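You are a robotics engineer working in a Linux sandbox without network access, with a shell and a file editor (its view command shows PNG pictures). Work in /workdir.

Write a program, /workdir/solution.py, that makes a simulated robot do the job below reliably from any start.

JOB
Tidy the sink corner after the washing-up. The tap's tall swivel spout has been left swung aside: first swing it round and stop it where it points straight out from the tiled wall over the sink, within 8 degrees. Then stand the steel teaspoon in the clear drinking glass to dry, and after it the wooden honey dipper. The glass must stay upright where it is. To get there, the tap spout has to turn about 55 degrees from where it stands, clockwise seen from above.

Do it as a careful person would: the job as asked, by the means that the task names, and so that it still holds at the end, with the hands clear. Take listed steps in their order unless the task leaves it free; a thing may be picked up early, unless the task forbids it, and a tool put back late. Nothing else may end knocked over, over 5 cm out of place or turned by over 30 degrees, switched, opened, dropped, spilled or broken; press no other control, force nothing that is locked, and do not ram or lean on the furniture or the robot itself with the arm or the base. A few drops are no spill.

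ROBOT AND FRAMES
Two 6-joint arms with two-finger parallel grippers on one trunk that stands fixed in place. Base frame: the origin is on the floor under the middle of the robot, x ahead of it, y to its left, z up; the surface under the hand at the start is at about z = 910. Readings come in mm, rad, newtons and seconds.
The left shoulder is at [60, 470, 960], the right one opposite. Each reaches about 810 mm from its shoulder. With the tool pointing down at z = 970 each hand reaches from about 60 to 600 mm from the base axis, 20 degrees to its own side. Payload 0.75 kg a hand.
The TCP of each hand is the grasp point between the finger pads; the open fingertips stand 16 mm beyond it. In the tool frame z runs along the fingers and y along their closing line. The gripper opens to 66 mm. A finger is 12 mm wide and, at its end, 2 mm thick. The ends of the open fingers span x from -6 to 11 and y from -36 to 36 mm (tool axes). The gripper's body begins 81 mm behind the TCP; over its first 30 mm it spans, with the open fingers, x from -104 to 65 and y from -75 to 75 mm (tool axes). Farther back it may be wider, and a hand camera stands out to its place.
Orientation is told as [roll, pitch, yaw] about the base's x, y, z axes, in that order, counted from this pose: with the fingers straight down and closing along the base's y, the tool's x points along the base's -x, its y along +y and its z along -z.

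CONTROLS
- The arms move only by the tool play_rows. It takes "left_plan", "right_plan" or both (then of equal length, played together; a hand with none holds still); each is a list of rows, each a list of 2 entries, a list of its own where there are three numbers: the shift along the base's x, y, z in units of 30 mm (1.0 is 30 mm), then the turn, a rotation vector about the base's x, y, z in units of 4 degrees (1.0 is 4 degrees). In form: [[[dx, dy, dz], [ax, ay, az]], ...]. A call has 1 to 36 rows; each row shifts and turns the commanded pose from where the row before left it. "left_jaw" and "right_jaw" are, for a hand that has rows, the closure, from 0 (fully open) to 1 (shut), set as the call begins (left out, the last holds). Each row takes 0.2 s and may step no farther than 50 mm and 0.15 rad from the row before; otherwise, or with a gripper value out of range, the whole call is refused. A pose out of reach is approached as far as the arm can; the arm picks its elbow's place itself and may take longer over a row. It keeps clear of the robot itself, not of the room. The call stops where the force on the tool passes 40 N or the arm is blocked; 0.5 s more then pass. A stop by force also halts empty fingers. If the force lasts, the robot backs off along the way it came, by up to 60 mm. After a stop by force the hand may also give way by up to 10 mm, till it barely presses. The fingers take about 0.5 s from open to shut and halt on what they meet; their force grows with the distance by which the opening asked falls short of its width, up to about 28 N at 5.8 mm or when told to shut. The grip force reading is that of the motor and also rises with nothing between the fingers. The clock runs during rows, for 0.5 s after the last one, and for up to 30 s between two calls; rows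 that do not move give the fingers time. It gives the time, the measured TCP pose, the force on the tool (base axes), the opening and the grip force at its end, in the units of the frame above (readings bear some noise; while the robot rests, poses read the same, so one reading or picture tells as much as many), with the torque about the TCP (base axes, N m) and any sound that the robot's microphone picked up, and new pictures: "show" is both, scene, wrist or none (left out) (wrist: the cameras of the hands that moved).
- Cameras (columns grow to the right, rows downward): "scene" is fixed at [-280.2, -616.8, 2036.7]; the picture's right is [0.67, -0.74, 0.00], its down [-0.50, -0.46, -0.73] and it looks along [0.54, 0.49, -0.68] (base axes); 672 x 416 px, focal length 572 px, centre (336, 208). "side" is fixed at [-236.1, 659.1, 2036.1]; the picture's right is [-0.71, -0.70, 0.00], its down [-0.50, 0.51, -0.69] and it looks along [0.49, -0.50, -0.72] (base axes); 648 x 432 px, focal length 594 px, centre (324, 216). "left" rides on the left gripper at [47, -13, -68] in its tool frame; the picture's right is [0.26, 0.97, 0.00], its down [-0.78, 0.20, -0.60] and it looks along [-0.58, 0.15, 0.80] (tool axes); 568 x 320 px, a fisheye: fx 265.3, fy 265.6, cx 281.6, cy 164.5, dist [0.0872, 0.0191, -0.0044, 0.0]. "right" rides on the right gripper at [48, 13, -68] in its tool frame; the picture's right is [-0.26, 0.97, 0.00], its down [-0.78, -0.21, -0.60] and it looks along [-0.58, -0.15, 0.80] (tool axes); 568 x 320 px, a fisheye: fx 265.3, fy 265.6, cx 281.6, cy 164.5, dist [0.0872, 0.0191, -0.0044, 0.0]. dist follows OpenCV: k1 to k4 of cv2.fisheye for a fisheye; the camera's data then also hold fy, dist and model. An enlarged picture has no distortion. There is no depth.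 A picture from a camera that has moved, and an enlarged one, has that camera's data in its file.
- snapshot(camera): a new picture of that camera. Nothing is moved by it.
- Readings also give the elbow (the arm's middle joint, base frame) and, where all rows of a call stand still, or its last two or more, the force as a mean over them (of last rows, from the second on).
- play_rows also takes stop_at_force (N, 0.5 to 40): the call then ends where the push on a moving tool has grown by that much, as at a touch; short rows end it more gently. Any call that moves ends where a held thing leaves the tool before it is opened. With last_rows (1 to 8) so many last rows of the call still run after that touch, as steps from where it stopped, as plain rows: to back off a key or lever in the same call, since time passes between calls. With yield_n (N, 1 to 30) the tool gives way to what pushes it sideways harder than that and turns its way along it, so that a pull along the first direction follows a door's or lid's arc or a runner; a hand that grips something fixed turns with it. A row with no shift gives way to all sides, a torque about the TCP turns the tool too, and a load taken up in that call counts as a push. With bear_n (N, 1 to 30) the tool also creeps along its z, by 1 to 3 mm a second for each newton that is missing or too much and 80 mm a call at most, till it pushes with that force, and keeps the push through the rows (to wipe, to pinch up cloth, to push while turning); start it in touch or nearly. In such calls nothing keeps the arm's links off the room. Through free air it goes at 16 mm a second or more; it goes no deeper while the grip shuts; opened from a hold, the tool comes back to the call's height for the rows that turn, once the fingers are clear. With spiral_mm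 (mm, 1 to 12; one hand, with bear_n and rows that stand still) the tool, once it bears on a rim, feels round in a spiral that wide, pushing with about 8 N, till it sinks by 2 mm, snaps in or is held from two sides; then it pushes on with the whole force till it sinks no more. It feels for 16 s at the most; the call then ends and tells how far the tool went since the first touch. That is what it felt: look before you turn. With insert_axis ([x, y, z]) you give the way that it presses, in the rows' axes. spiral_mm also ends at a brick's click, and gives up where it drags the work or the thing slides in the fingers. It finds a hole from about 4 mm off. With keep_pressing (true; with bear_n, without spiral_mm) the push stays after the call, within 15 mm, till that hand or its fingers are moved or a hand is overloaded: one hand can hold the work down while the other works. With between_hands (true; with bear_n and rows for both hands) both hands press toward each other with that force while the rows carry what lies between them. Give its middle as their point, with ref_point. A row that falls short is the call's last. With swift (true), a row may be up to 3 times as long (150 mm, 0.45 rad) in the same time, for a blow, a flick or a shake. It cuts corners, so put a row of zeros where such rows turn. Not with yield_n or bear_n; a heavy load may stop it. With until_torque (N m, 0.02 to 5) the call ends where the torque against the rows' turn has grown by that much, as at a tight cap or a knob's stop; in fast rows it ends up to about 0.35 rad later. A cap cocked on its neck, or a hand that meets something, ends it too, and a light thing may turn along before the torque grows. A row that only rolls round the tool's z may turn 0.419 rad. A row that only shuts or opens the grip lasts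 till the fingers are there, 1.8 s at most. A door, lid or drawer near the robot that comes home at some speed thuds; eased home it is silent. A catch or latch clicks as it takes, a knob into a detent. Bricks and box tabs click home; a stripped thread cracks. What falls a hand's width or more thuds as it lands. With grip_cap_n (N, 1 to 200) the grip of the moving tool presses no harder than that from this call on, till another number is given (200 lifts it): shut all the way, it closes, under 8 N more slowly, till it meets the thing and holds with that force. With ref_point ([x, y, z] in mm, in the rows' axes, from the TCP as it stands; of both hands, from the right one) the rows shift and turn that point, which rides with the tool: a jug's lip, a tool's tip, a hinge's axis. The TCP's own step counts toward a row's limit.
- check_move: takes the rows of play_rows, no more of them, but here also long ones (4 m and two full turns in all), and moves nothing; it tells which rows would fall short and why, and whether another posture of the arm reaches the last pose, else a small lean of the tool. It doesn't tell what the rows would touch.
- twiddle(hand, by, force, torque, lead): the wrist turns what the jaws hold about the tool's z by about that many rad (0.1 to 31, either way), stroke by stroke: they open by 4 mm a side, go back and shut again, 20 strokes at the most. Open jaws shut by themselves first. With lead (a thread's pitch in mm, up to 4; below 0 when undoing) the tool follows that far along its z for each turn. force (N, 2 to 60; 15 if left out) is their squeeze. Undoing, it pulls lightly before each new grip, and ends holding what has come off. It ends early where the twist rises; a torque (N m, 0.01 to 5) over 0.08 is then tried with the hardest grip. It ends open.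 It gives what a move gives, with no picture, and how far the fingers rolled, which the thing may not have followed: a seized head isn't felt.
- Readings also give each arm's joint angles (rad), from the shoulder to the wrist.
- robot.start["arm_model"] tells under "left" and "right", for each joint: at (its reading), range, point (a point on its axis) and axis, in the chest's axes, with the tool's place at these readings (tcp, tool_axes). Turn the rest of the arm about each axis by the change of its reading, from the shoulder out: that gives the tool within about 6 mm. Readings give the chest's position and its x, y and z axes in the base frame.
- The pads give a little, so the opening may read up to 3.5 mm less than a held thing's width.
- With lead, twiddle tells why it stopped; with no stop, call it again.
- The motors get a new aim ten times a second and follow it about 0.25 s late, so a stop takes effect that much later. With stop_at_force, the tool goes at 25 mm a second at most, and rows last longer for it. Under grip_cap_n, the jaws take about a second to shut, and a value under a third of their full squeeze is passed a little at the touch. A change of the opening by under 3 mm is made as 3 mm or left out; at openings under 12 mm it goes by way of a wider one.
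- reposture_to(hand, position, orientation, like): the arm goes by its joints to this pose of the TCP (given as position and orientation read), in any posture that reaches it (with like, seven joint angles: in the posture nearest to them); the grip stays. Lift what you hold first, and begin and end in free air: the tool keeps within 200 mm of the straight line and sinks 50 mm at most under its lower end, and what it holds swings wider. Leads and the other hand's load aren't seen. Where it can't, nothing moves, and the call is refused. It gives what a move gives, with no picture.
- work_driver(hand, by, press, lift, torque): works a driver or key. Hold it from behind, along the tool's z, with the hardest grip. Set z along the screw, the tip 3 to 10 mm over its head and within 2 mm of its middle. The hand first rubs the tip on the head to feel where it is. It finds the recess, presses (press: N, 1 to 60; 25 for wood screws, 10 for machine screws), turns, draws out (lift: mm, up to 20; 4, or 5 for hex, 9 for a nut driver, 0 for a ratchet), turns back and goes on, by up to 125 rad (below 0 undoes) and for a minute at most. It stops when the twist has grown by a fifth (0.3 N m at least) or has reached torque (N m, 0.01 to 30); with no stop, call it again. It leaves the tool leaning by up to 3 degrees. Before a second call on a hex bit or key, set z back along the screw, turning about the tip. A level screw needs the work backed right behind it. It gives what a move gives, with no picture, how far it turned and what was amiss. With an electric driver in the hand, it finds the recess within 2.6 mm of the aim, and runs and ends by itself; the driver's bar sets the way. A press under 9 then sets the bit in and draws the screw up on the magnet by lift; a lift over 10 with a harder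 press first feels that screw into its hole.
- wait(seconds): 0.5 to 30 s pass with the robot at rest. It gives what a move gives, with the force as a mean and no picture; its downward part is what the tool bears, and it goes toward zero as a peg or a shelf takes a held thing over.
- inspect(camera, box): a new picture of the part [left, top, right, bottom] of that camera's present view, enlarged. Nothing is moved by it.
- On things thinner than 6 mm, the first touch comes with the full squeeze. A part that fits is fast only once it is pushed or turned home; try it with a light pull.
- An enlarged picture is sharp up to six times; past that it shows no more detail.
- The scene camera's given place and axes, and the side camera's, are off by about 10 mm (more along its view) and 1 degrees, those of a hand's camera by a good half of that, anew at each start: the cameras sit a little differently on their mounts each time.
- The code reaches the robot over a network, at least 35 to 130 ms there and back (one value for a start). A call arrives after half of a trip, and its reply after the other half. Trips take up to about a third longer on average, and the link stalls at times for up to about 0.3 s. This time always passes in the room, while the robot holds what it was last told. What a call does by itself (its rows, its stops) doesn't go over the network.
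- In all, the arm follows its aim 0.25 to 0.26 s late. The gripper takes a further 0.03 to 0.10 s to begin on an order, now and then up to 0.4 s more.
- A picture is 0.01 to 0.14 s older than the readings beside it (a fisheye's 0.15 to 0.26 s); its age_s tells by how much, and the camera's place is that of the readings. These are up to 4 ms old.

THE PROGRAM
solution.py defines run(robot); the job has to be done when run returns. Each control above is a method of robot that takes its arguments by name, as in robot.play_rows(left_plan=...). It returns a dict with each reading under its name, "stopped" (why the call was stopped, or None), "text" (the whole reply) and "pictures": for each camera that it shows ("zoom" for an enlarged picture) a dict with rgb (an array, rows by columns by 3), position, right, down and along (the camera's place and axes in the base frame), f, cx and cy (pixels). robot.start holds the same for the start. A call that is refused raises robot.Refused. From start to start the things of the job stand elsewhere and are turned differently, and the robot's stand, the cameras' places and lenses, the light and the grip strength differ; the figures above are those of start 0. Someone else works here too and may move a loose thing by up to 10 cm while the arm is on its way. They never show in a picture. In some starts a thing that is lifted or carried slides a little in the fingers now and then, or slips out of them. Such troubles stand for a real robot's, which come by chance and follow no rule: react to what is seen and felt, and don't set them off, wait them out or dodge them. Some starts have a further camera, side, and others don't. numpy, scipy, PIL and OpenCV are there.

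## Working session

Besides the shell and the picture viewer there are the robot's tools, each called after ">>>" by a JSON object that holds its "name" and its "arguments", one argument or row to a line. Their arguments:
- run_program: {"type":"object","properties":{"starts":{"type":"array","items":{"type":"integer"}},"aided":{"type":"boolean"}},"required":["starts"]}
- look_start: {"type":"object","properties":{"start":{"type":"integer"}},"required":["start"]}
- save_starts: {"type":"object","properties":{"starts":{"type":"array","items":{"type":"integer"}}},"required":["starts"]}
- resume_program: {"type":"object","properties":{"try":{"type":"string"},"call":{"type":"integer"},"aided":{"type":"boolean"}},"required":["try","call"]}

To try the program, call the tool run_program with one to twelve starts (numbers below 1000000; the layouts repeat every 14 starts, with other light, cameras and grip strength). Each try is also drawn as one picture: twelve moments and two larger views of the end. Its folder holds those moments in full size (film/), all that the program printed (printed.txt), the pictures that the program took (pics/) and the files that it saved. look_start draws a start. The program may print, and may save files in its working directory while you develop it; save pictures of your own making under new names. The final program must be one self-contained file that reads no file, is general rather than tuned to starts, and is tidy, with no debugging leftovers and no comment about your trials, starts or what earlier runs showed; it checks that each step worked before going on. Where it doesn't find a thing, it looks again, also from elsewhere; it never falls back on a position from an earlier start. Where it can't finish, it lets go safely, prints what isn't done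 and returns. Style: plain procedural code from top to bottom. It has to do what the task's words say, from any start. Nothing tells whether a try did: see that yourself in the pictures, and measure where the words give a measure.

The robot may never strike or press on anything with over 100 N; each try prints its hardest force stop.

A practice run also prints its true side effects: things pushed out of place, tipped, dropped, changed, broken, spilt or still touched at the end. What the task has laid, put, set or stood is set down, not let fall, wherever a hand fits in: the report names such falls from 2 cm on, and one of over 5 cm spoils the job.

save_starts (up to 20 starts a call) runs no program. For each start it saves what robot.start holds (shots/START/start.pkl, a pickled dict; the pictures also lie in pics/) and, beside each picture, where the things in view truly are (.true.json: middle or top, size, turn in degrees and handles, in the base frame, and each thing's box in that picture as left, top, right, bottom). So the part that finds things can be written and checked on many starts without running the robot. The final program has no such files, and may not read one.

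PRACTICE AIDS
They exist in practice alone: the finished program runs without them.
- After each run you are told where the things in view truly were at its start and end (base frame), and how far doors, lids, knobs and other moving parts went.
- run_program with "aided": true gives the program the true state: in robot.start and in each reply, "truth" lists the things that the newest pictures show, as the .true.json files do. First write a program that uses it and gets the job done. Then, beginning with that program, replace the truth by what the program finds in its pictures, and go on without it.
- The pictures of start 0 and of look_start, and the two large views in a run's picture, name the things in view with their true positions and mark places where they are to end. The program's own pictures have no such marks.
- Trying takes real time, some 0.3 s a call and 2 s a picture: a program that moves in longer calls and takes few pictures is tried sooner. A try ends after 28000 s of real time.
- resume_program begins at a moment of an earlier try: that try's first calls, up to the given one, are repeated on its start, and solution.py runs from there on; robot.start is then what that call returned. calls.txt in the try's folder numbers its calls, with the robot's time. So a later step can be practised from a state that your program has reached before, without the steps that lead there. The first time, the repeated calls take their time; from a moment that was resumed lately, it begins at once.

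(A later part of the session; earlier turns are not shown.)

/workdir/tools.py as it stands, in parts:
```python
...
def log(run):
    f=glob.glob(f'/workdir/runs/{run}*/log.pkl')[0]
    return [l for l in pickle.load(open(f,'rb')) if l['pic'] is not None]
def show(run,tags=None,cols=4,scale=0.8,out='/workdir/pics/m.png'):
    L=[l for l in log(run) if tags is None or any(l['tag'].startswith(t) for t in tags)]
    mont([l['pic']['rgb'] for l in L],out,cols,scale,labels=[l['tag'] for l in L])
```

```bash
cd /workdir && cat tools.py dev/base.py dev/plan.py
```

```text
import json,pickle,glob,numpy as np
def truth(s):
    d={}
    for f in sorted(glob.glob(f'/workdir/shots/{s}/pics/*.true.json')):
        for t in json.load(open(f))['things']:
            d.setdefault(t['name'],t)
    return d
def start(s): return pickle.load(open(f'/workdir/shots/{s}/start.pkl','rb'))
from PIL import Image, ImageDraw
def mont(files,out,cols=3,scale=1.0,labels=None):
    ims=[Image.open(f).convert('RGB') if isinstance(f,str) else Image.fromarray(f).convert('RGB') for f in files]
    ims=[i.resize((int(i.width*scale),int(i.height*scale)),Image.LANCZOS) if scale!=1 else i for i in ims]
    w=max(i.width for i in ims)+3;h=max(i.height for i in ims)+3
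    W=Image.new('RGB',(w*cols,h*((len(ims)+cols-1)//cols)))
    D=ImageDraw.Draw(W)
    for k,i in enumerate(ims):
        W.paste(i,(w*(k%cols),h*(k//cols)))
        l=labels[k] if labels else (files[k].split('/')[-1] if isinstance(files[k],str) else str(k))
        D.text((w*(k%cols)+3,h*(k//cols)+2),str(l),fill=(255,0,0))
    W.save(out)
def log(run):
    f=glob.glob(f'/workdir/runs/{run}*/log.pkl')[0]
    return [l for l in pickle.load(open(f,'rb')) if l['pic'] is not None]
def show(run,tags=None,cols=4,scale=0.8,out='/workdir/pics/m.png'):
    L=[l for l in log(run) if tags is None or any(l['tag'].startswith(t) for t in tags)]
    mont([l['pic']['rgb'] for l in L],out,cols,scale,labels=[l['tag'] for l in L])
import numpy as np
import cv2
from scipy.spatial.transform import Rotation as Rot

UP = np.array([0.0, 0.0, 1.0])
DOWN_POSE = np.diag([-1.0, 1.0, -1.0])
ACTIVE = [0, 1, 3, 4, 5, 6]
S = {}


def unit(v):
    return np.asarray(v, float) / (np.linalg.norm(v, axis=-1, keepdims=True) + 1e-12)


def flat(angle):
    return np.stack([np.cos(angle), np.sin(angle), np.zeros_like(angle)], -1)


def turn(vector):
    return Rot.from_rotvec(vector).as_matrix()


def wrap(angle):
    return (angle + np.pi) % (2 * np.pi) - np.pi


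def tool_axes(heading, lean):
    """Tool axes with the fingers leaning from straight down toward the heading."""
    return turn(UP * heading) @ turn([0, -lean, 0]) @ DOWN_POSE


def read_arm(start, hand):
    model = start["arm_model"][hand]
    chest, axes = np.array(start["chest position"]), np.array(start["chest axes"]).T
    return {"at": np.array(model["at"])[ACTIVE], "range": np.array(model["range"])[ACTIVE],
            "point": np.array(model["point"])[ACTIVE] @ axes.T + chest,
            "axis": unit(np.array(model["axis"])[ACTIVE] @ axes.T),
            "tcp": axes @ model["tcp"] + chest,
            "tool": Rot.from_matrix(axes @ np.array(model["tool_axes"]).T).as_matrix()}


def forward(hand, q):
    """TCP, tool axes, elbow and wrist for rows of joint angles."""
    arm = S["arm"][hand]
    q = np.atleast_2d(q)
    R, t = np.tile(np.eye(3), (len(q), 1, 1)), np.zeros((len(q), 3))
    points = []
    for k in range(6):
        points.append(R @ arm["point"][k] + t)
        R = R @ turn((q[:, k] - arm["at"][k])[:, None] * arm["axis"][k])
        t = points[k] - R @ arm["point"][k]
    return R @ arm["tcp"] + t, R @ arm["tool"], points[2], points[4]


def inverse(hand, p, R, flip=1):
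    """Elbow-up joint angles for rows of poses, and the spare reach in mm."""
    arm = S["arm"][hand]
    p, R = np.atleast_2d(p), np.reshape(R, (-1, 3, 3))
    shoulder, elbow, wrist = arm["point"][[1, 2, 4]]
    upper, fore = elbow - shoulder, wrist - elbow
    a, b = np.linalg.norm(upper), np.linalg.norm(fore)
    w = p - R[:, :, 2] * np.linalg.norm(arm["tcp"] - wrist) - shoulder
    reach = np.linalg.norm(w, axis=1)
    yaw = np.arctan2(w[:, 1], w[:, 0])
    lift = np.arcsin(w[:, 2] / reach) + np.arccos(np.clip((a * a + reach ** 2 - b * b) / (2 * a * reach), -1, 1))
    bend = np.arccos(np.clip((reach ** 2 - a * a - b * b) / (2 * a * b), -1, 1))
    out = flat(np.arctan2(fore[1], fore[0]))
    lift0, slope0 = np.arctan2(upper[2], upper @ out), np.arctan2(fore[2], fore @ out)
    frame = turn(yaw[:, None] * UP) @ turn((bend - lift)[:, None] * [0, 1.0, 0])
    M = frame.transpose(0, 2, 1) @ R @ np.array([[0, 0, -1.0], [0, 1, 0], [1, 0, 0]])
    pitch = flip * np.arccos(np.clip(M[:, 0, 0], -1, 1))
    roll = np.arctan2(flip * M[:, 1, 0], -flip * M[:, 2, 0])
    spin = np.arctan2(flip * M[:, 0, 1], flip * M[:, 0, 2])
    sign = np.sign([arm["axis"][0, 2], arm["axis"][3] @ fore, arm["axis"][5] @ arm["tool"][:, 2]])
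    q = np.stack([sign[0] * yaw, arm["at"][1] + lift0 - lift, arm["at"][2] + bend - lift0 + slope0,
                  sign[1] * roll, pitch, sign[2] * spin], 1)
    return q, a + b - reach


def pose(hand):
    reading = S["last"]
    return (np.array(reading[hand + "_position"], float),
            Rot.from_euler("xyz", reading[hand + "_orientation"]).as_matrix() @ DOWN_POSE)


def joints(hand):
    return np.array(S["last"][hand + "_joint angles"])[ACTIVE]


def setup(robot):
    S.update(robot=robot, last=robot.start, arm={h: read_arm(robot.start, h) for h in ("left", "right")})

COUNTER = 910.0
LENGTH = 140.0
STUB = 20.0
GLASS_RADIUS, GLASS_HEIGHT, GLASS_FLOOR = 39.0, 92.0, 12.0
TAP_BEND, TAP_TUBE, TAP_FOOT, TAP_SHOULDER, TAP_GRIP, TAP_MOUTH = 95.0, 10.0, 95.0, 255.0, 236.0, 213.0
PICK_WIDTH = 40.0
OTHER = {"left": "right", "right": "left"}


def tap_spine(foot, swing):
    """Centre line of the spout, from its foot on the counter and the heading in which it points."""
    t = np.linspace(0, np.pi, 25)
    out = np.r_[np.zeros(12), TAP_BEND * (1 - np.cos(t)), np.full(4, 2 * TAP_BEND)]
    high = np.r_[np.linspace(TAP_FOOT + 10, TAP_SHOULDER, 13)[:-1], TAP_SHOULDER + TAP_BEND * np.sin(t),
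                 np.linspace(TAP_SHOULDER, TAP_MOUTH, 5)[1:]]
    return np.asarray(foot)[..., None, :] + out[:, None] * flat(np.asarray(swing))[..., None, :] + high[:, None] * UP


def arm_balls(hand, q, width, load=None):
    """Spheres that cover the arm, the hand and its load; the first four are the fingertips."""
    p, R, elbow, wrist = forward(hand, q)
    y = width / 2
    balls = [(2, s * (y + dy), z, r) for dy, z, r in ((1, 10, 7), (3, -8, 12)) for s in (-1, 1)]
    balls += [(0, s * dy, z, r) for s in (-1, 1) for dy, z, r in
              ((y + 6, -28, 19), (y + 9, -50, 27), (y + 12, -76, 22), (55, -96, 27), (28, -102, 30))]
    balls += [(0, 0, z, 36) for z in (-115, -145, -175, -200)]
    balls += [(52, 13 if hand == "right" else -13, -76, 17), (-82, 0, -110, 33), (-45, 0, -130, 20)]
    if load is not None:
        balls += [(*(load["grip"] + t * (load["tip"] - load["grip"])), r) for t, r in ((0.3, 6), (0.55, 8), (0.73, 14), (0.9, 14))]
    balls = np.array(balls, float)
    shoulder = S["arm"][hand]["point"][1]
    links = [wrist + t * (elbow - wrist) for t in np.linspace(0.15, 1, 6)] + [elbow + t * (shoulder - elbow) for t in (0.25, 0.5)]
    centres = np.concatenate([p[:, None] + balls[:, :3] @ R.transpose(0, 2, 1), np.stack(links, 1)], 1)
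    return centres, np.r_[balls[:, 3], np.full(len(links), 38.0)]


def clearance(hand, q, width, load=None, touch=False, skip=()):
    """Least gap in mm between the arm and the room, for rows of joint angles."""
    centres, radii = arm_balls(hand, q, width, load)
    gap = centres[..., 2] - COUNTER
    if touch:
        gap[:, :8] += 30
    gap = np.minimum(gap, S["wall"] - centres @ flat(S["facing"]))
    for name, posts in S["posts"].items():
        for x, y, radius, top in () if name in skip else posts:
            side, above = np.hypot(centres[..., 0] - x, centres[..., 1] - y) - radius, centres[..., 2] - top
            gap = np.minimum(gap, np.hypot(np.maximum(side, 0), np.maximum(above, 0)) + np.minimum(np.maximum(side, above), 0))
    others, sizes = arm_balls(OTHER[hand], joints(OTHER[hand]), 66)
    spheres = [] if "arm" in skip else list(zip(others[0], sizes + 10))
    if "tap" not in skip:
        spheres += [(point, TAP_TUBE + 15) for point in tap_spine(*S["tap"])[::2]]
    for point, size in spheres:
        gap = np.minimum(gap, np.linalg.norm(centres - point, axis=-1) - size)
    return (gap - radii).min(1)


def posture(hand, p, R):
    """Joint angles for rows of poses and a cost that is infinite where the arm has no room to correct."""
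    q, spare = inverse(hand, p, R)
    limits = S["arm"][hand]["range"]
    room = np.minimum(q - limits[:, 0], limits[:, 1] - q).min(1)
    cost = shortfall(spare, 45, 12) + shortfall(room, 0.4, 0.1) + shortfall(q[:, 4], 0.55, 0.22)
    return q, cost + 0.15 * q[:, 3] ** 2


def shortfall(value, good, least):
    return np.where(value < least, np.inf, 2 * np.clip((good - value) / (good - least), 0, 1) ** 2)


def grip_axes(normal, along, tilt, side):
    """Tool axes on a thing that points along, with the fingers tilted from its normal toward its tip."""
    c, s = np.cos(tilt)[..., None], np.sin(tilt)[..., None]
    z = c * normal + s * along
    x = np.asarray(side)[..., None] * (c * along - s * normal)
    return np.stack([x, np.cross(z, x), z], -1)


def grid(*axes):
    return [a.ravel() for a in np.meshgrid(*axes, indexing="ij")]


def within_reach(hand, p, R):
    """The points p, drawn level toward the shoulder where the arm would be stretched."""
    p = np.array(p, float, ndmin=2)
    inward = unit((S["arm"][hand]["point"][1] - p) * [1, 1, 0])
    return p + inward * np.clip(1.1 * (20 - inverse(hand, p, R)[1]), 0, 40)[:, None]


def pick_poses(point, heading, tilt, side, roll):
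    along = flat(np.broadcast_to(heading, tilt.shape))
    normal = -np.cos(roll)[:, None] * UP + np.sin(roll)[:, None] * np.cross(UP, along)
    R = grip_axes(normal, along, tilt, side)
    return point - 16 * R[:, :, 2] + (5 * np.abs(np.sin(tilt)) + 6 * np.abs(np.sin(roll)))[:, None] * UP, R


def pick_costs(hand, p, R, name):
    q, cost = posture(hand, p, R)
    above, cost_above = posture(hand, within_reach(hand, p + 70 * UP, R), R)
    cost = cost + np.where(np.isfinite(cost_above) & (np.abs(above - q).max(1) < 1), 0, np.inf)
    gap = clearance(hand, q, PICK_WIDTH, touch=True, skip=(name, "arm"))
    return q, cost + 1.5 * shortfall(gap, 28, 9)


def held_shape(tilt, side, stub=STUB):
    """Grip point and tip of the held thing, in the tool's frame."""
    along = np.array([side * np.cos(tilt), 0, np.sin(tilt)])
    normal = np.array([-side * np.sin(tilt), 0, np.cos(tilt)])
    grip = np.array([0, 0, 12 + 5 * abs(np.tan(tilt))])
    return {"grip": grip, "tip": grip + (LENGTH - stub) * along - 6 * normal, "tilt": tilt, "side": side}


def stand_poses(glass, load, heading, lean, aside=0.0):
    """Tool axes, and the TCP with the tip over the rim and on the floor of the glass."""
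    ahead = flat(heading)
    c, s = np.cos(lean)[:, None], np.sin(lean)[:, None]
    R = grip_axes(c * ahead - s * UP, -c * UP - s * ahead, np.full(len(lean), load["tilt"]), np.full(len(lean), load["side"]))
    tip = R @ load["tip"]
    over = glass + (GLASS_HEIGHT + 22) * UP - tip
    low = glass + (GLASS_FLOOR + 3) * UP - 36 * s / c * ahead + aside - tip
    return R, over, low


def stand_costs(hand, glass, load):
    out = glass - S["arm"][hand]["point"][1]
    off, lean = grid(np.radians(np.arange(-80, 81, 8.0)), np.radians(np.arange(-12, 25, 6.0)))
    heading = np.arctan2(out[1], out[0]) + off
    R, over, low = stand_poses(glass, load, heading, lean)
    q_over, cost_over = posture(hand, over, R)
    q_low, cost_low = posture(hand, low, R)
    cost = np.maximum(cost_over, cost_low) + np.where(np.abs(q_over - q_low).max(1) < 1.1, 0, np.inf)
    cost += ((lean - np.radians(18)) / np.radians(22)) ** 2 + 0.3 * off ** 2
    fine = np.isfinite(cost)
    if fine.any():
        cost[fine] += 1.5 * shortfall(clearance(hand, q_low[fine], 30, skip=("arm", load["name"])), 24, 8)
    return heading, lean, q_over, cost


def plan_direct(thing, glass):
    """The cheapest way to take the thing by its handle and stand it in the glass, or None."""
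    point = thing["end"] + STUB * flat(thing["heading"])
    tilt, side, roll = grid(np.radians(np.arange(-10, 36, 5.0)), [-1.0, 1.0], [0.0])
    best = None
    for hand in OTHER:
        p, R = pick_poses(point, thing["heading"], tilt, side, roll)
        q, cost = pick_costs(hand, p, R, thing["name"])
        cost += ((tilt - np.radians(15)) / np.radians(25)) ** 2
        for k in np.flatnonzero(np.isfinite(cost)):
            load = dict(held_shape(tilt[k], side[k]), name=thing["name"])
            heading, lean, q_over, more = stand_costs(hand, glass, load)
            more = more + 0.1 * np.abs(q_over - q[k]).sum(1)
            j = np.argmin(more)
            if np.isfinite(more[j]) and (best is None or cost[k] + more[j] < best["cost"]):
                best = {"cost": cost[k] + more[j], "hand": hand, "tilt": tilt[k], "side": side[k], "roll": 0.0, "stub": STUB,
                        "heading": heading[j], "lean": lean[j], "q": q[k], "q2": q_over[j]}
    return best
```

```bash
cd /workdir && cat dev/move.py dev/exp_common.py dev/e2.py dev/vis0.py
```

```text
class Trouble(Exception):
    pass


def call(name, **args):
    reply = getattr(S["robot"], name)(**args)
    if "left_position" in reply:
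        S["last"] = reply
    return reply


def play(hand, p, R, **args):
    """Play the steps between the given poses; returns why the arm stopped, if it did."""
    shifts = np.diff(p, axis=0) / 30
    turns = Rot.from_matrix(R[1:] @ R[:-1].transpose(0, 2, 1)).as_rotvec() / np.radians(4)
    rows = [[a.tolist(), b.tolist()] for a, b in zip(shifts, turns)]
    for k in range(0, len(rows), 36):
        stopped = call("play_rows", **{hand + "_plan": rows[k:k + 36]}, **args)["stopped"]
        if stopped:
            return stopped
    return None


def eased(n):
    t = np.linspace(0, 1, n + 1)
    return 0.5 * t + 0.25 * (1 - np.cos(np.pi * t))


def shift(hand, by, spin=(0, 0, 0), step=15.0, **args):
    n = int(max(1, np.ceil(np.linalg.norm(by) / step), np.ceil(np.linalg.norm(spin) / 0.07)))
    t = eased(n)[:, None]
    return play(hand, t * by, turn(t * spin), **args)


def slide(hand, p, R=None, within=3.0, tries=3, step=15.0):
    """Go straight to a pose, and make up for what the soft joints leave over."""
    for _ in range(tries):
        here, axes = pose(hand)
        spin = np.zeros(3) if R is None else Rot.from_matrix(R @ axes.T).as_rotvec()
        if np.linalg.norm(p - here) < within and np.linalg.norm(spin) < 0.035:
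            break
        stopped = shift(hand, p - here, spin, step)
        if stopped:
            raise Trouble("the %s arm was stopped: %s" % (hand, stopped))


def jaws(hand, width, rows=3, **args):
    call("play_rows", **{hand + "_plan": [[[0, 0, 0], [0, 0, 0]]] * rows, hand + "_jaw": float(1 - width / 66)}, **args)


def route(hand, goal, load):
    """Joint angles to pass on the way to the goal, as directly as the room allows."""
    start, width = joints(hand), S["last"][hand + "_width"]
    ends = np.array([start, goal])
    need = min(25, clearance(hand, ends, width, load, skip=(load["name"],) if load else ()).min() - 2)
    p, R = forward(hand, ends)[:2]
    inward = unit((S["arm"][hand]["point"][1] - p) * [1, 1, 0])
    vias = [[None], [None]]
    for k in (0, 1):
        for up, back in ((50, 20), (100, 50), (0, 80), (150, 110), (60, 170)):
            q, cost = posture(hand, within_reach(hand, p[k] + up * UP + back * inward[k], R[k]), R[k])
            if np.isfinite(cost[0]) and np.abs(q[0] - ends[k]).max() < 1.3:
                vias[k].append(q[0])
    ways = [np.array([q for q in (start, a, b, goal) if q is not None]) for a in vias[0] for b in vias[1]]
    ways.sort(key=lambda way: np.abs(np.diff(way[:, :3], axis=0)).sum())
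    best = None
    for way in ways:
        q = np.concatenate([np.linspace(a, b, 25) for a, b in zip(way, way[1:])])
        gap = clearance(hand, q, width, load, skip=(load["name"],) if load else ()).min()
        if gap >= need:
            return way
        if best is None or gap > best[0]:
            best = gap, way
    if best[0] < min(need, 8):
        raise Trouble("no clear way for the %s arm" % hand)
    return best[1]


def travel(hand, p, R, load=None):
    """Go to a pose by the joints, clear of the room."""
    goal = inverse(hand, p, R)[0][0]
    way = route(hand, goal, load)
    q = [way[0][None]]
    for a, b in zip(way, way[1:]):
        tcp, axes = forward(hand, np.linspace(a, b, 21))[:2]
        longest = np.linalg.norm(np.diff(tcp, axis=0), axis=1).max() / (24 if load else 34)
        widest = Rot.from_matrix(axes[1:] @ axes[:-1].transpose(0, 2, 1)).magnitude().max() / 0.1
        n = int(np.ceil(max(20 * longest, 20 * widest, np.abs(b - a).max() / 0.14, 1)))
        q.append(a + eased(n)[1:, None] * (b - a))
    stopped = play(hand, *forward(hand, np.concatenate(q))[:2])
    if stopped:
        raise Trouble("the %s arm was stopped: %s" % (hand, stopped))
    if np.linalg.norm(pose(hand)[0] - p) > 45:
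        raise Trouble("the %s arm did not get where it was sent" % hand)
    slide(hand, p, R, within=6, tries=1)


def view_poses(hand, target, heading, dip, distance, angle):
    """Poses from which the hand camera has the target between the fingers, at the angle from the tool's z."""
    R = turn(heading[:, None] * UP) @ turn((dip + angle - np.pi / 2)[:, None] * [0, 1.0, 0]) @ DOWN_POSE
    sight = np.cos(dip)[:, None] * flat(heading) - np.sin(dip)[:, None] * UP
    return target - distance[:, None] * sight - R @ [47.0, 0, -68.0], R


def plan_watch(hand, glass, busy, across, dips=(34, 42, 50)):
    """A pose for the free hand from which it sees the glass from the side, clear of the busy arm's postures."""
    out = glass - S["arm"][hand]["point"][1]
    off, dip, distance = grid(np.radians(np.arange(-45, 46, 9.0)), np.radians(dips), np.arange(270.0, 460, 30))
    heading = np.arctan2(out[1], out[0]) + off
    p, R = view_poses(hand, glass + 105 * UP, heading, dip, distance, np.radians(26))
    q, cost = posture(hand, p, R)
    cost += shortfall(clearance(hand, q, 66, skip=("arm",)), 45, 22)
    mine, my_sizes = arm_balls(hand, q, 66)
    theirs, their_sizes = arm_balls(OTHER[hand], busy, 66)
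    gap = np.full(len(q), np.inf)
    for point, size in zip(theirs.reshape(-1, 3), np.tile(their_sizes, len(busy))):
        gap = np.minimum(gap, (np.linalg.norm(mine - point, axis=-1) - my_sizes).min(1) - size)
    cost += shortfall(gap, 80, 45) + (distance - 270) / 120 + ((dip - np.radians(np.mean(dips))) / 0.25) ** 2
    cost += ((np.abs(wrap(heading - across)) - np.radians(100)) / np.radians(35)) ** 2
    k = np.argmin(cost)
    if not np.isfinite(cost[k]):
        raise Trouble("no place from which to watch the glass")
    return p[k], R[k]


def touch_down(hand, expected):
    """Lower the fingertips until they stop following, and ease off; returns the TCP's height there."""
    heights = [pose(hand)[0][2]]
    while heights[-1] > expected - 22:
        if shift(hand, -3 * UP):
            break
        heights.append(pose(hand)[0][2])
        if len(heights) > 2 and heights[-3] - heights[-1] < 1.2 and heights[-1] < expected + 16:
            shift(hand, 3 * UP)
            return heights[-1]
        if len(heights) > 24:
            break
    raise Trouble("the fingers did not find the counter")

import pickle
LOG = []
np.set_printoptions(precision=1, suppress=True, linewidth=200)


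def keep(tag, pic, **more):
    LOG.append(dict(tag=tag, pic=pic, last={k: v for k, v in S["last"].items() if k not in ("pictures", "text")}, **more))


def dump():
    pickle.dump(LOG, open("log.pkl", "wb"))


def project(c, p):
    d = np.asarray(p, float) - c["position"]
    return np.stack([c["cx"] + c["f"] * (d @ c["right"]) / (d @ c["along"]), c["cy"] + c["f"] * (d @ c["down"]) / (d @ c["along"])], -1)


def zoom(cam, p, half):
    c = S["robot"].start["pictures"][cam]
    u, v = project(c, p)
    h = half * c["f"] / np.linalg.norm(np.asarray(p) - c["position"])
    H, W = c["rgb"].shape[:2]
    box = [int(max(0, u - h)), int(max(0, v - h)), int(min(W, u + h)), int(min(H, v + h))]
    if box[2] - box[0] < 20 or box[3] - box[1] < 20:
        return None
    return call("inspect", camera=cam, box=box)["pictures"]["zoom"]



def hzoom(hand, box):
    return call("inspect", camera=hand, box=box)["pictures"]["zoom"]

def snap(cam):
    r = call("snapshot", camera=cam)
    return r["pictures"][cam]

def truth():
    r = call("snapshot", camera="scene")
    for t in r["truth"]:
        S.setdefault("T", {})[t["name"]] = t
    return S["T"]

NOTES = []
BOX = [124, 0, 444, 320]
def note(*a):
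    NOTES.append(" ".join(str(x) for x in a))
def hz(hand):
    r = call("inspect", camera=hand, box=BOX)
    for t in r["truth"]:
        S["T"][t["name"]] = t
    S["Tnow"] = r["truth"]
    return r["pictures"]["zoom"]
_keep = keep
def keep(tag, pic, **more):
    _keep(tag, pic, T=dict(S["T"]), **more)

def thing_of(n):
    T = truth()
    h = np.radians(T[n]['yaw']); c = np.array(T[n]['centre']); c[2] = 910
    S['posts'][n] = [(*(c + t * flat(h))[:2], 14, 934) for t in (-55, -20, 20, 55)]
    return dict(name=n, heading=h, end=c - 70 * flat(h))

def do_tap():
    hand = "left"
    foot, swing = S["tap"]
    grip = foot + 190 * flat(swing) + TAP_GRIP * UP
    out = grip - S["arm"][hand]["point"][1]
    head = np.arctan2(out[1], out[0]) + 0.15
    R = tool_axes(head, np.radians(68))
    travel(hand, grip - 110 * R[:, 2], R)
    keep("tap_far", hz(hand)); keep("tap_far_fish", snap(hand))
    slide(hand, grip - 45 * R[:, 2], R)
    keep("tap_near", hz(hand))
    slide(hand, grip + 2 * R[:, 2], R)
    
    jaws(hand, 0, rows=6, grip_cap_n=10)
    note("tap width", S["last"]["left_width"], pose(hand)[0] - grip, S["last"]["left_force"])
    
    p0 = pose(hand)[0]
    for part in range(3):
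        t = np.linspace(part / 3, (part + 1) / 3, 9)
        P = 190 * flat(swing + t * (np.pi - swing))
        play(hand, P, turn(-0.3 * t[:, None] * UP))
        note("lag", pose(hand)[0] - p0 - (P[-1] - 190 * flat(swing)), S["last"]["left_force"], S["last"]["left_width"], truth()["tap spout"]["now"])
    jaws(hand, 66, grip_cap_n=200)
    S["tap"] = (foot, np.pi)
    p, R = pose(hand)
    slide(hand, p - 90 * R[:, 2], tries=1)
    keep("tap_after", hz(hand)); keep("tap_after_fish", snap(hand))
    keep("tap_scene", zoom("scene", foot + [-90, 0, 200], 230))
    note("tap now", truth()["tap spout"]["now"])

def run(robot):
    setup(robot)
    S["T"] = {t["name"]: t for t in robot.start["truth"]}
    T = truth()
    y0 = T['tap spout']['pivot'][1]
    g = np.array(T['tumbler']['centre']); g[2] = 910
    S.update(wall=830., facing=np.array(0.), tap=(np.array([778, y0, 910.]), np.pi + np.radians(55)),
             posts={'glass': [(g[0], g[1], 40, 1002)], 'by': [(768, y0 - 540, 36, 1075), (735, y0 - 540, 25, 1075), (708, y0 - 400, 50, 942)]})
    home = {h: pose(h) for h in OTHER}
    try:
        keep("wide", zoom("scene", [480, -80, 920], 260)); keep("wide_side", zoom("side", [480, -80, 920], 260)); keep("tap_scene0", zoom("scene", S["tap"][0] + [-70, -50, 200], 230)); keep("cal_left", hz("left")); keep("cal_right", hz("right"))
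        do_tap()
        travel("left", *home["left"])
        aside = 0.0
        for n in ("teaspoon", "honey dipper"):
            thing_of("honey dipper")
            th = thing_of(n)
            plan = plan_direct(th, g)
            if plan is None:
                note("no plan"); break
            hand = plan["hand"]; eye = OTHER[hand]
            note(n, hand, np.degrees([plan["tilt"], plan["heading"], plan["lean"]]), plan["side"])
            load = dict(held_shape(plan["tilt"], plan["side"]), name=n)
            A = lambda k: np.array([plan[k]])
            p, R = pick_poses(th["end"] + STUB * flat(th["heading"]), th["heading"], A("tilt"), A("side"), A("roll"))
            p, R = p[0], R[0]
            if n != "teaspoon":
                aside = 14 * np.cross(UP, first) * (1 if np.cross(UP, first) @ flat(plan["heading"]) <= 0 else -1) - 3 * first + 36 * np.tan(plan["lean"]) * flat(plan["heading"])
            R2, over, low = [a[0] for a in stand_poses(g, load, A("heading"), A("lean"), aside)]
            first = flat(plan["heading"])
            busy = np.array([plan["q"], plan["q2"], inverse(hand, low, R2)[0][0]])
            travel(eye, *plan_watch(eye, g, busy, plan["heading"], (18, 25, 32)))
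            keep("eye_before", hz(eye), glass=g, eye=eye)
            centre = th["end"] + 60 * flat(th["heading"])
            look = within_reach(hand, centre - R @ ([47, 0, -68] + 200 * np.array([-np.sin(0.42), 0, np.cos(0.42)])), R)[0]
            travel(hand, look, R)
            keep("look", hz(hand), hand=hand, th=th, plan=plan)
            old = th; th = thing_of(n)
            if np.linalg.norm(old["end"] - th["end"]) > 5: note("MOVED", old, th)
            p = pick_poses(th["end"] + STUB * flat(th["heading"]), th["heading"], A("tilt"), A("side"), A("roll"))[0][0]
            slide(hand, p + 45 * UP, R, tries=1)
            jaws(hand, PICK_WIDTH)
            slide(hand, p + 20 * UP, R)
            keep("hover", hz(hand), hand=hand, th=th, plan=plan)
            z = touch_down(hand, p[2])
            note("touch", z - p[2], pose(hand)[0] - p)
            keep("down", hz(hand), hand=hand, th=th, plan=plan)
            jaws(hand, 0, rows=4)
            note("width", S["last"][hand + "_width"], S["last"][hand + "_grip_force"])
            
            slide(hand, within_reach(hand, pose(hand)[0] + 70 * UP, R)[0], tries=1)
            note("width", S["last"][hand + "_width"])
            keep("lifted", hz(hand), hand=hand)
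            del S["posts"][n]
            travel(hand, over + 15 * UP, R2, load)
            slide(hand, over, R2)
            note("width", S["last"][hand + "_width"], pose(hand)[0] - over)
            keep("over", hz(hand), load=load, hand=hand); keep("eye_over", hz(eye), glass=g, load=load, hand=hand)
            first_eye = pose(eye)
            try:
                travel(eye, *plan_watch(eye, g, busy, plan["heading"], (55, 62, 69)))
                keep("eye_top", hz(eye), glass=g, load=load, hand=hand)
                travel(eye, *first_eye)
            except Trouble as e:
                note("no top", e)
            for cam in ("scene",):
                keep(cam + "_over", zoom(cam, g + 110 * UP, 130), glass=g, load=load, hand=hand)
            tt = truth()[n]; pp, RR = pose(hand)
            note("held truth", tt["centre"], tt.get("tilt"), tt.get("yaw"), "model", pp + RR @ (load["tip"] + 70 * unit(load["grip"] - load["tip"])))
            slide(hand, low + 25 * UP, R2, tries=1, step=8)
            slide(hand, low, R2, step=5)
            keep("eye_low_z", hz(eye), glass=g, load=load, hand=hand)
            tt = truth()[n]; pp, RR = pose(hand)
            note("low truth", tt["centre"], tt.get("tilt"), tt.get("foot_top_z"), "model", pp + RR @ (load["tip"] + 70 * unit(load["grip"] - load["tip"])))
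            jaws(hand, 36, rows=4)
            slide(hand, pose(hand)[0] - 50 * R2[:, 2] + 30 * UP, tries=1)
            keep("eye_after_z", hz(eye), glass=g)
            tt = truth(); note("after", tt[n]["centre"], tt[n]["tilt"], tt[n]["foot_top_z"], tt["tumbler"]["centre"])
            S["posts"]["stood"] = [(*(g + t * first)[:2], 8, 1002 + t - 20) for t in (40, 55, 65)]
            jaws(hand, 66)
            travel(hand, *home[hand])
            keep("scene_after", zoom("scene", g + 60 * UP, 110), glass=g)
            travel(eye, *home[eye])
    except Trouble as e:
        note("TROUBLE", e)
    finally:
        dump(); open("notes.txt", "w").write("\n".join(NOTES))
import numpy as np, cv2
from base import *

def project(cam, p):
    d = np.asarray(p, float) - cam["position"]
    x, y, z = d @ cam["right"], d @ cam["down"], d @ cam["along"]
    if cam.get("model") == "fisheye":
        r = np.hypot(x, y) + 1e-9
        t = np.arctan2(r, z)
        k = t * (1 + sum(c * t ** (2 * i + 2) for i, c in enumerate(cam["dist"]))) / r
    else:
        k = 1 / np.maximum(z, 1.0)
    return np.stack([cam["cx"] + cam["f"] * k * x, cam["cy"] + cam.get("fy", cam["f"]) * k * y], -1)

def sample(image, uv):
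    flat_uv = uv.reshape(-1, 2).astype(np.float32)
    n = len(flat_uv)
    grid = np.pad(flat_uv, ((0, -n % 1024), (0, 0))).reshape(-1, 1024, 2)
    out = cv2.remap(image, grid, None, cv2.INTER_LINEAR, borderMode=cv2.BORDER_CONSTANT)
    return out.reshape(-1, *image.shape[2:])[:n].reshape(*uv.shape[:-1], *image.shape[2:])

def edge_field(cam, sigma=1.0):
    g = np.log(cv2.GaussianBlur(cam["rgb"].astype(np.float32).mean(2), (0, 0), sigma) + 20)
    gx, gy = cv2.Sobel(g, -1, 1, 0), cv2.Sobel(g, -1, 0, 1)
    power = gx * gx + gy * gy
    norm = power + 9 * np.median(power) + 1e-4
    return np.dstack([(gx * gx - gy * gy) / norm, 2 * gx * gy / norm])

def outline(cam, spine, radius):
    along = np.gradient(spine, axis=-2)
    side = unit(np.cross(along, spine - cam["position"])) * np.asarray(radius)[..., None]
    return np.stack([spine + side, spine - side], -3)

def support(cam, field, curves):
    uv = project(cam, curves)
    t = unit(np.gradient(uv, axis=-2))
    J = sample(field, uv)
    return J[..., 0] * (t[..., 1] ** 2 - t[..., 0] ** 2) - J[..., 1] * 2 * t[..., 0] * t[..., 1]

def load(path):
    import json
    from PIL import Image
    c = json.load(open(path + ".json"))
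    c = {k: (np.array(v) if isinstance(v, list) else v) for k, v in c.items()}
    c["rgb"] = np.array(Image.open(path + ".png").convert("RGB"))
    return c

def draw(cam, curves, scale=1, im=None, col=(255,0,0)):
    if im is None: im = cv2.resize(cam["rgb"], None, fx=scale, fy=scale, interpolation=cv2.INTER_CUBIC)
    for u, v in ((project(cam, curves).reshape(-1, 2) + .5) * scale - .5):
        if abs(u)<1e4 and abs(v)<1e4: cv2.circle(im, (int(round(u)), int(round(v))), 1, col, -1)
    return im
```

```bash
cd /workdir && sed -i "s#runs/{run}\*/log.pkl#runs/{run}/log.pkl#" tools.py && ls runs/006_start11 runs/006_start11/film && tail -5 runs/006_start11/calls.txt | cut -c1-400 && tail -4 runs/006_start12/calls.txt | cut -c1-400; cat runs/006_start8/printed.txt; tail -4 runs/006_start8/calls.txt | cut -c1-300
```

```text
runs/006_start11:
calls.txt
film
film.png
log.pkl
notes.txt
pics
printed.txt
solution.py

runs/006_start11/film:
00_0s.png
01_5s.png
02_19s.png
03_24s.png
04_30s.png
05_37s.png
06_48s.png
07_65s.png
08_70s.png
09_80s.png
10_90s.png
11_96s.png
84 90.0 s snapshot
85 92.2 s play_rows
86 94.0 s play_rows
87 94.9 s play_rows
88 95.7 s play_rows
76 76.3 s snapshot
77 77.7 s play_rows
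78 85.5 s play_rows
79 87.0 s play_rows
60 59.6 s play_rows
61 61.1 s play_rows
62 61.2 s inspect
63 67.8 s play_rows
```

View /workdir/runs/006_start11/film.png

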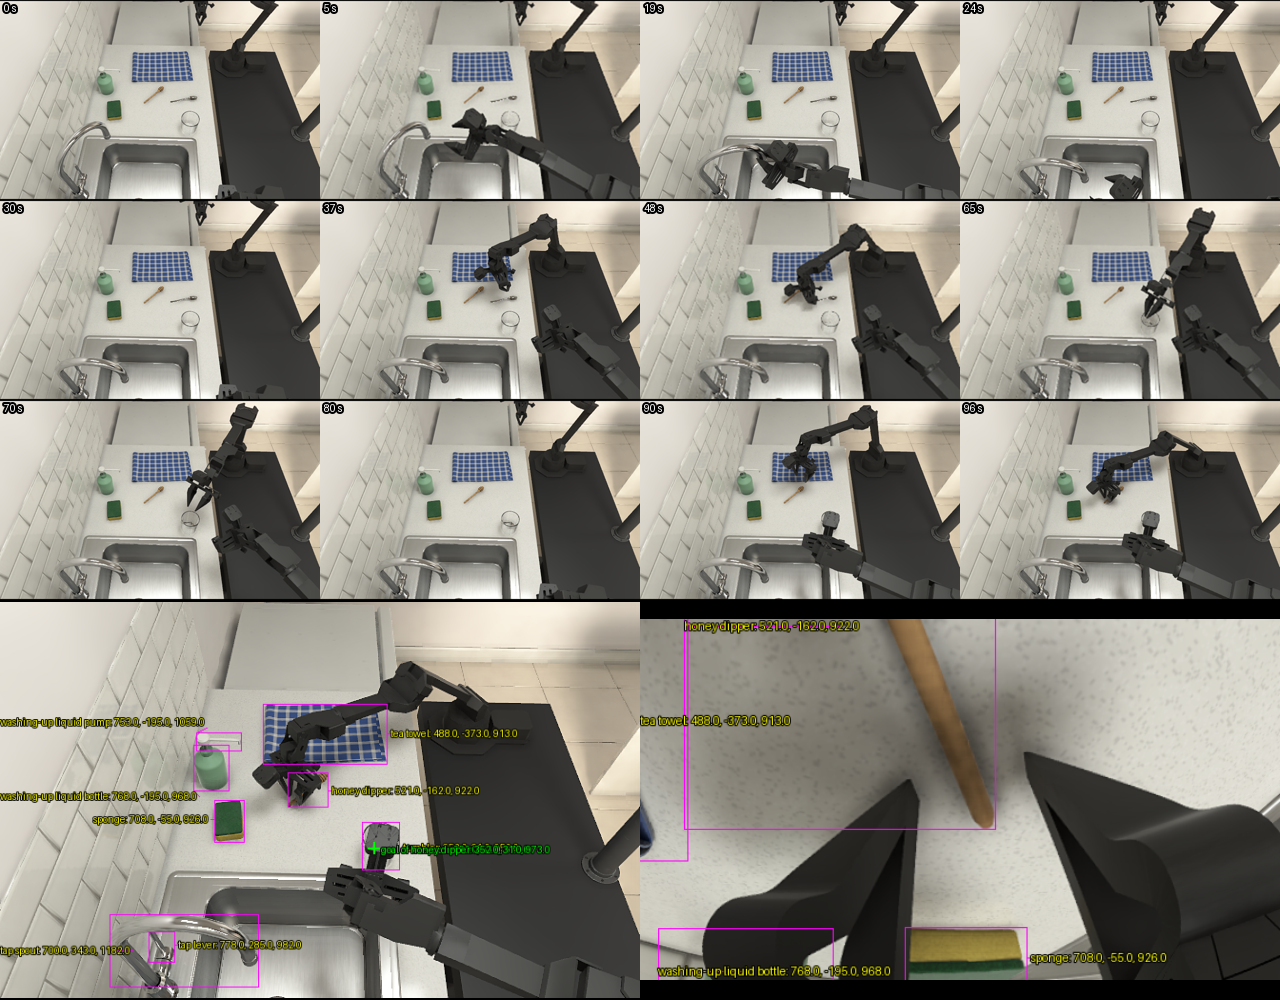

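```bash
cd /workdir && python -c "
import tools
tools.show('006_start11',['eye_before','look','hover','down','lifted','over','eye_over','eye_low','eye_after','scene_over','scene_after'],cols=4,scale=0.6)
print([l['tag'] for l in tools.log('006_start11')])
"
```

```text
['wide', 'wide_side', 'tap_scene0', 'cal_left', 'cal_right', 'tap_far', 'tap_far_fish', 'tap_near', 'tap_after', 'tap_after_fish', 'tap_scene', 'eye_before', 'look', 'hover', 'down', 'lifted', 'over', 'eye_over', 'scene_over', 'eye_low_z', 'eye_after_z', 'scene_after', 'eye_before', 'look']
```

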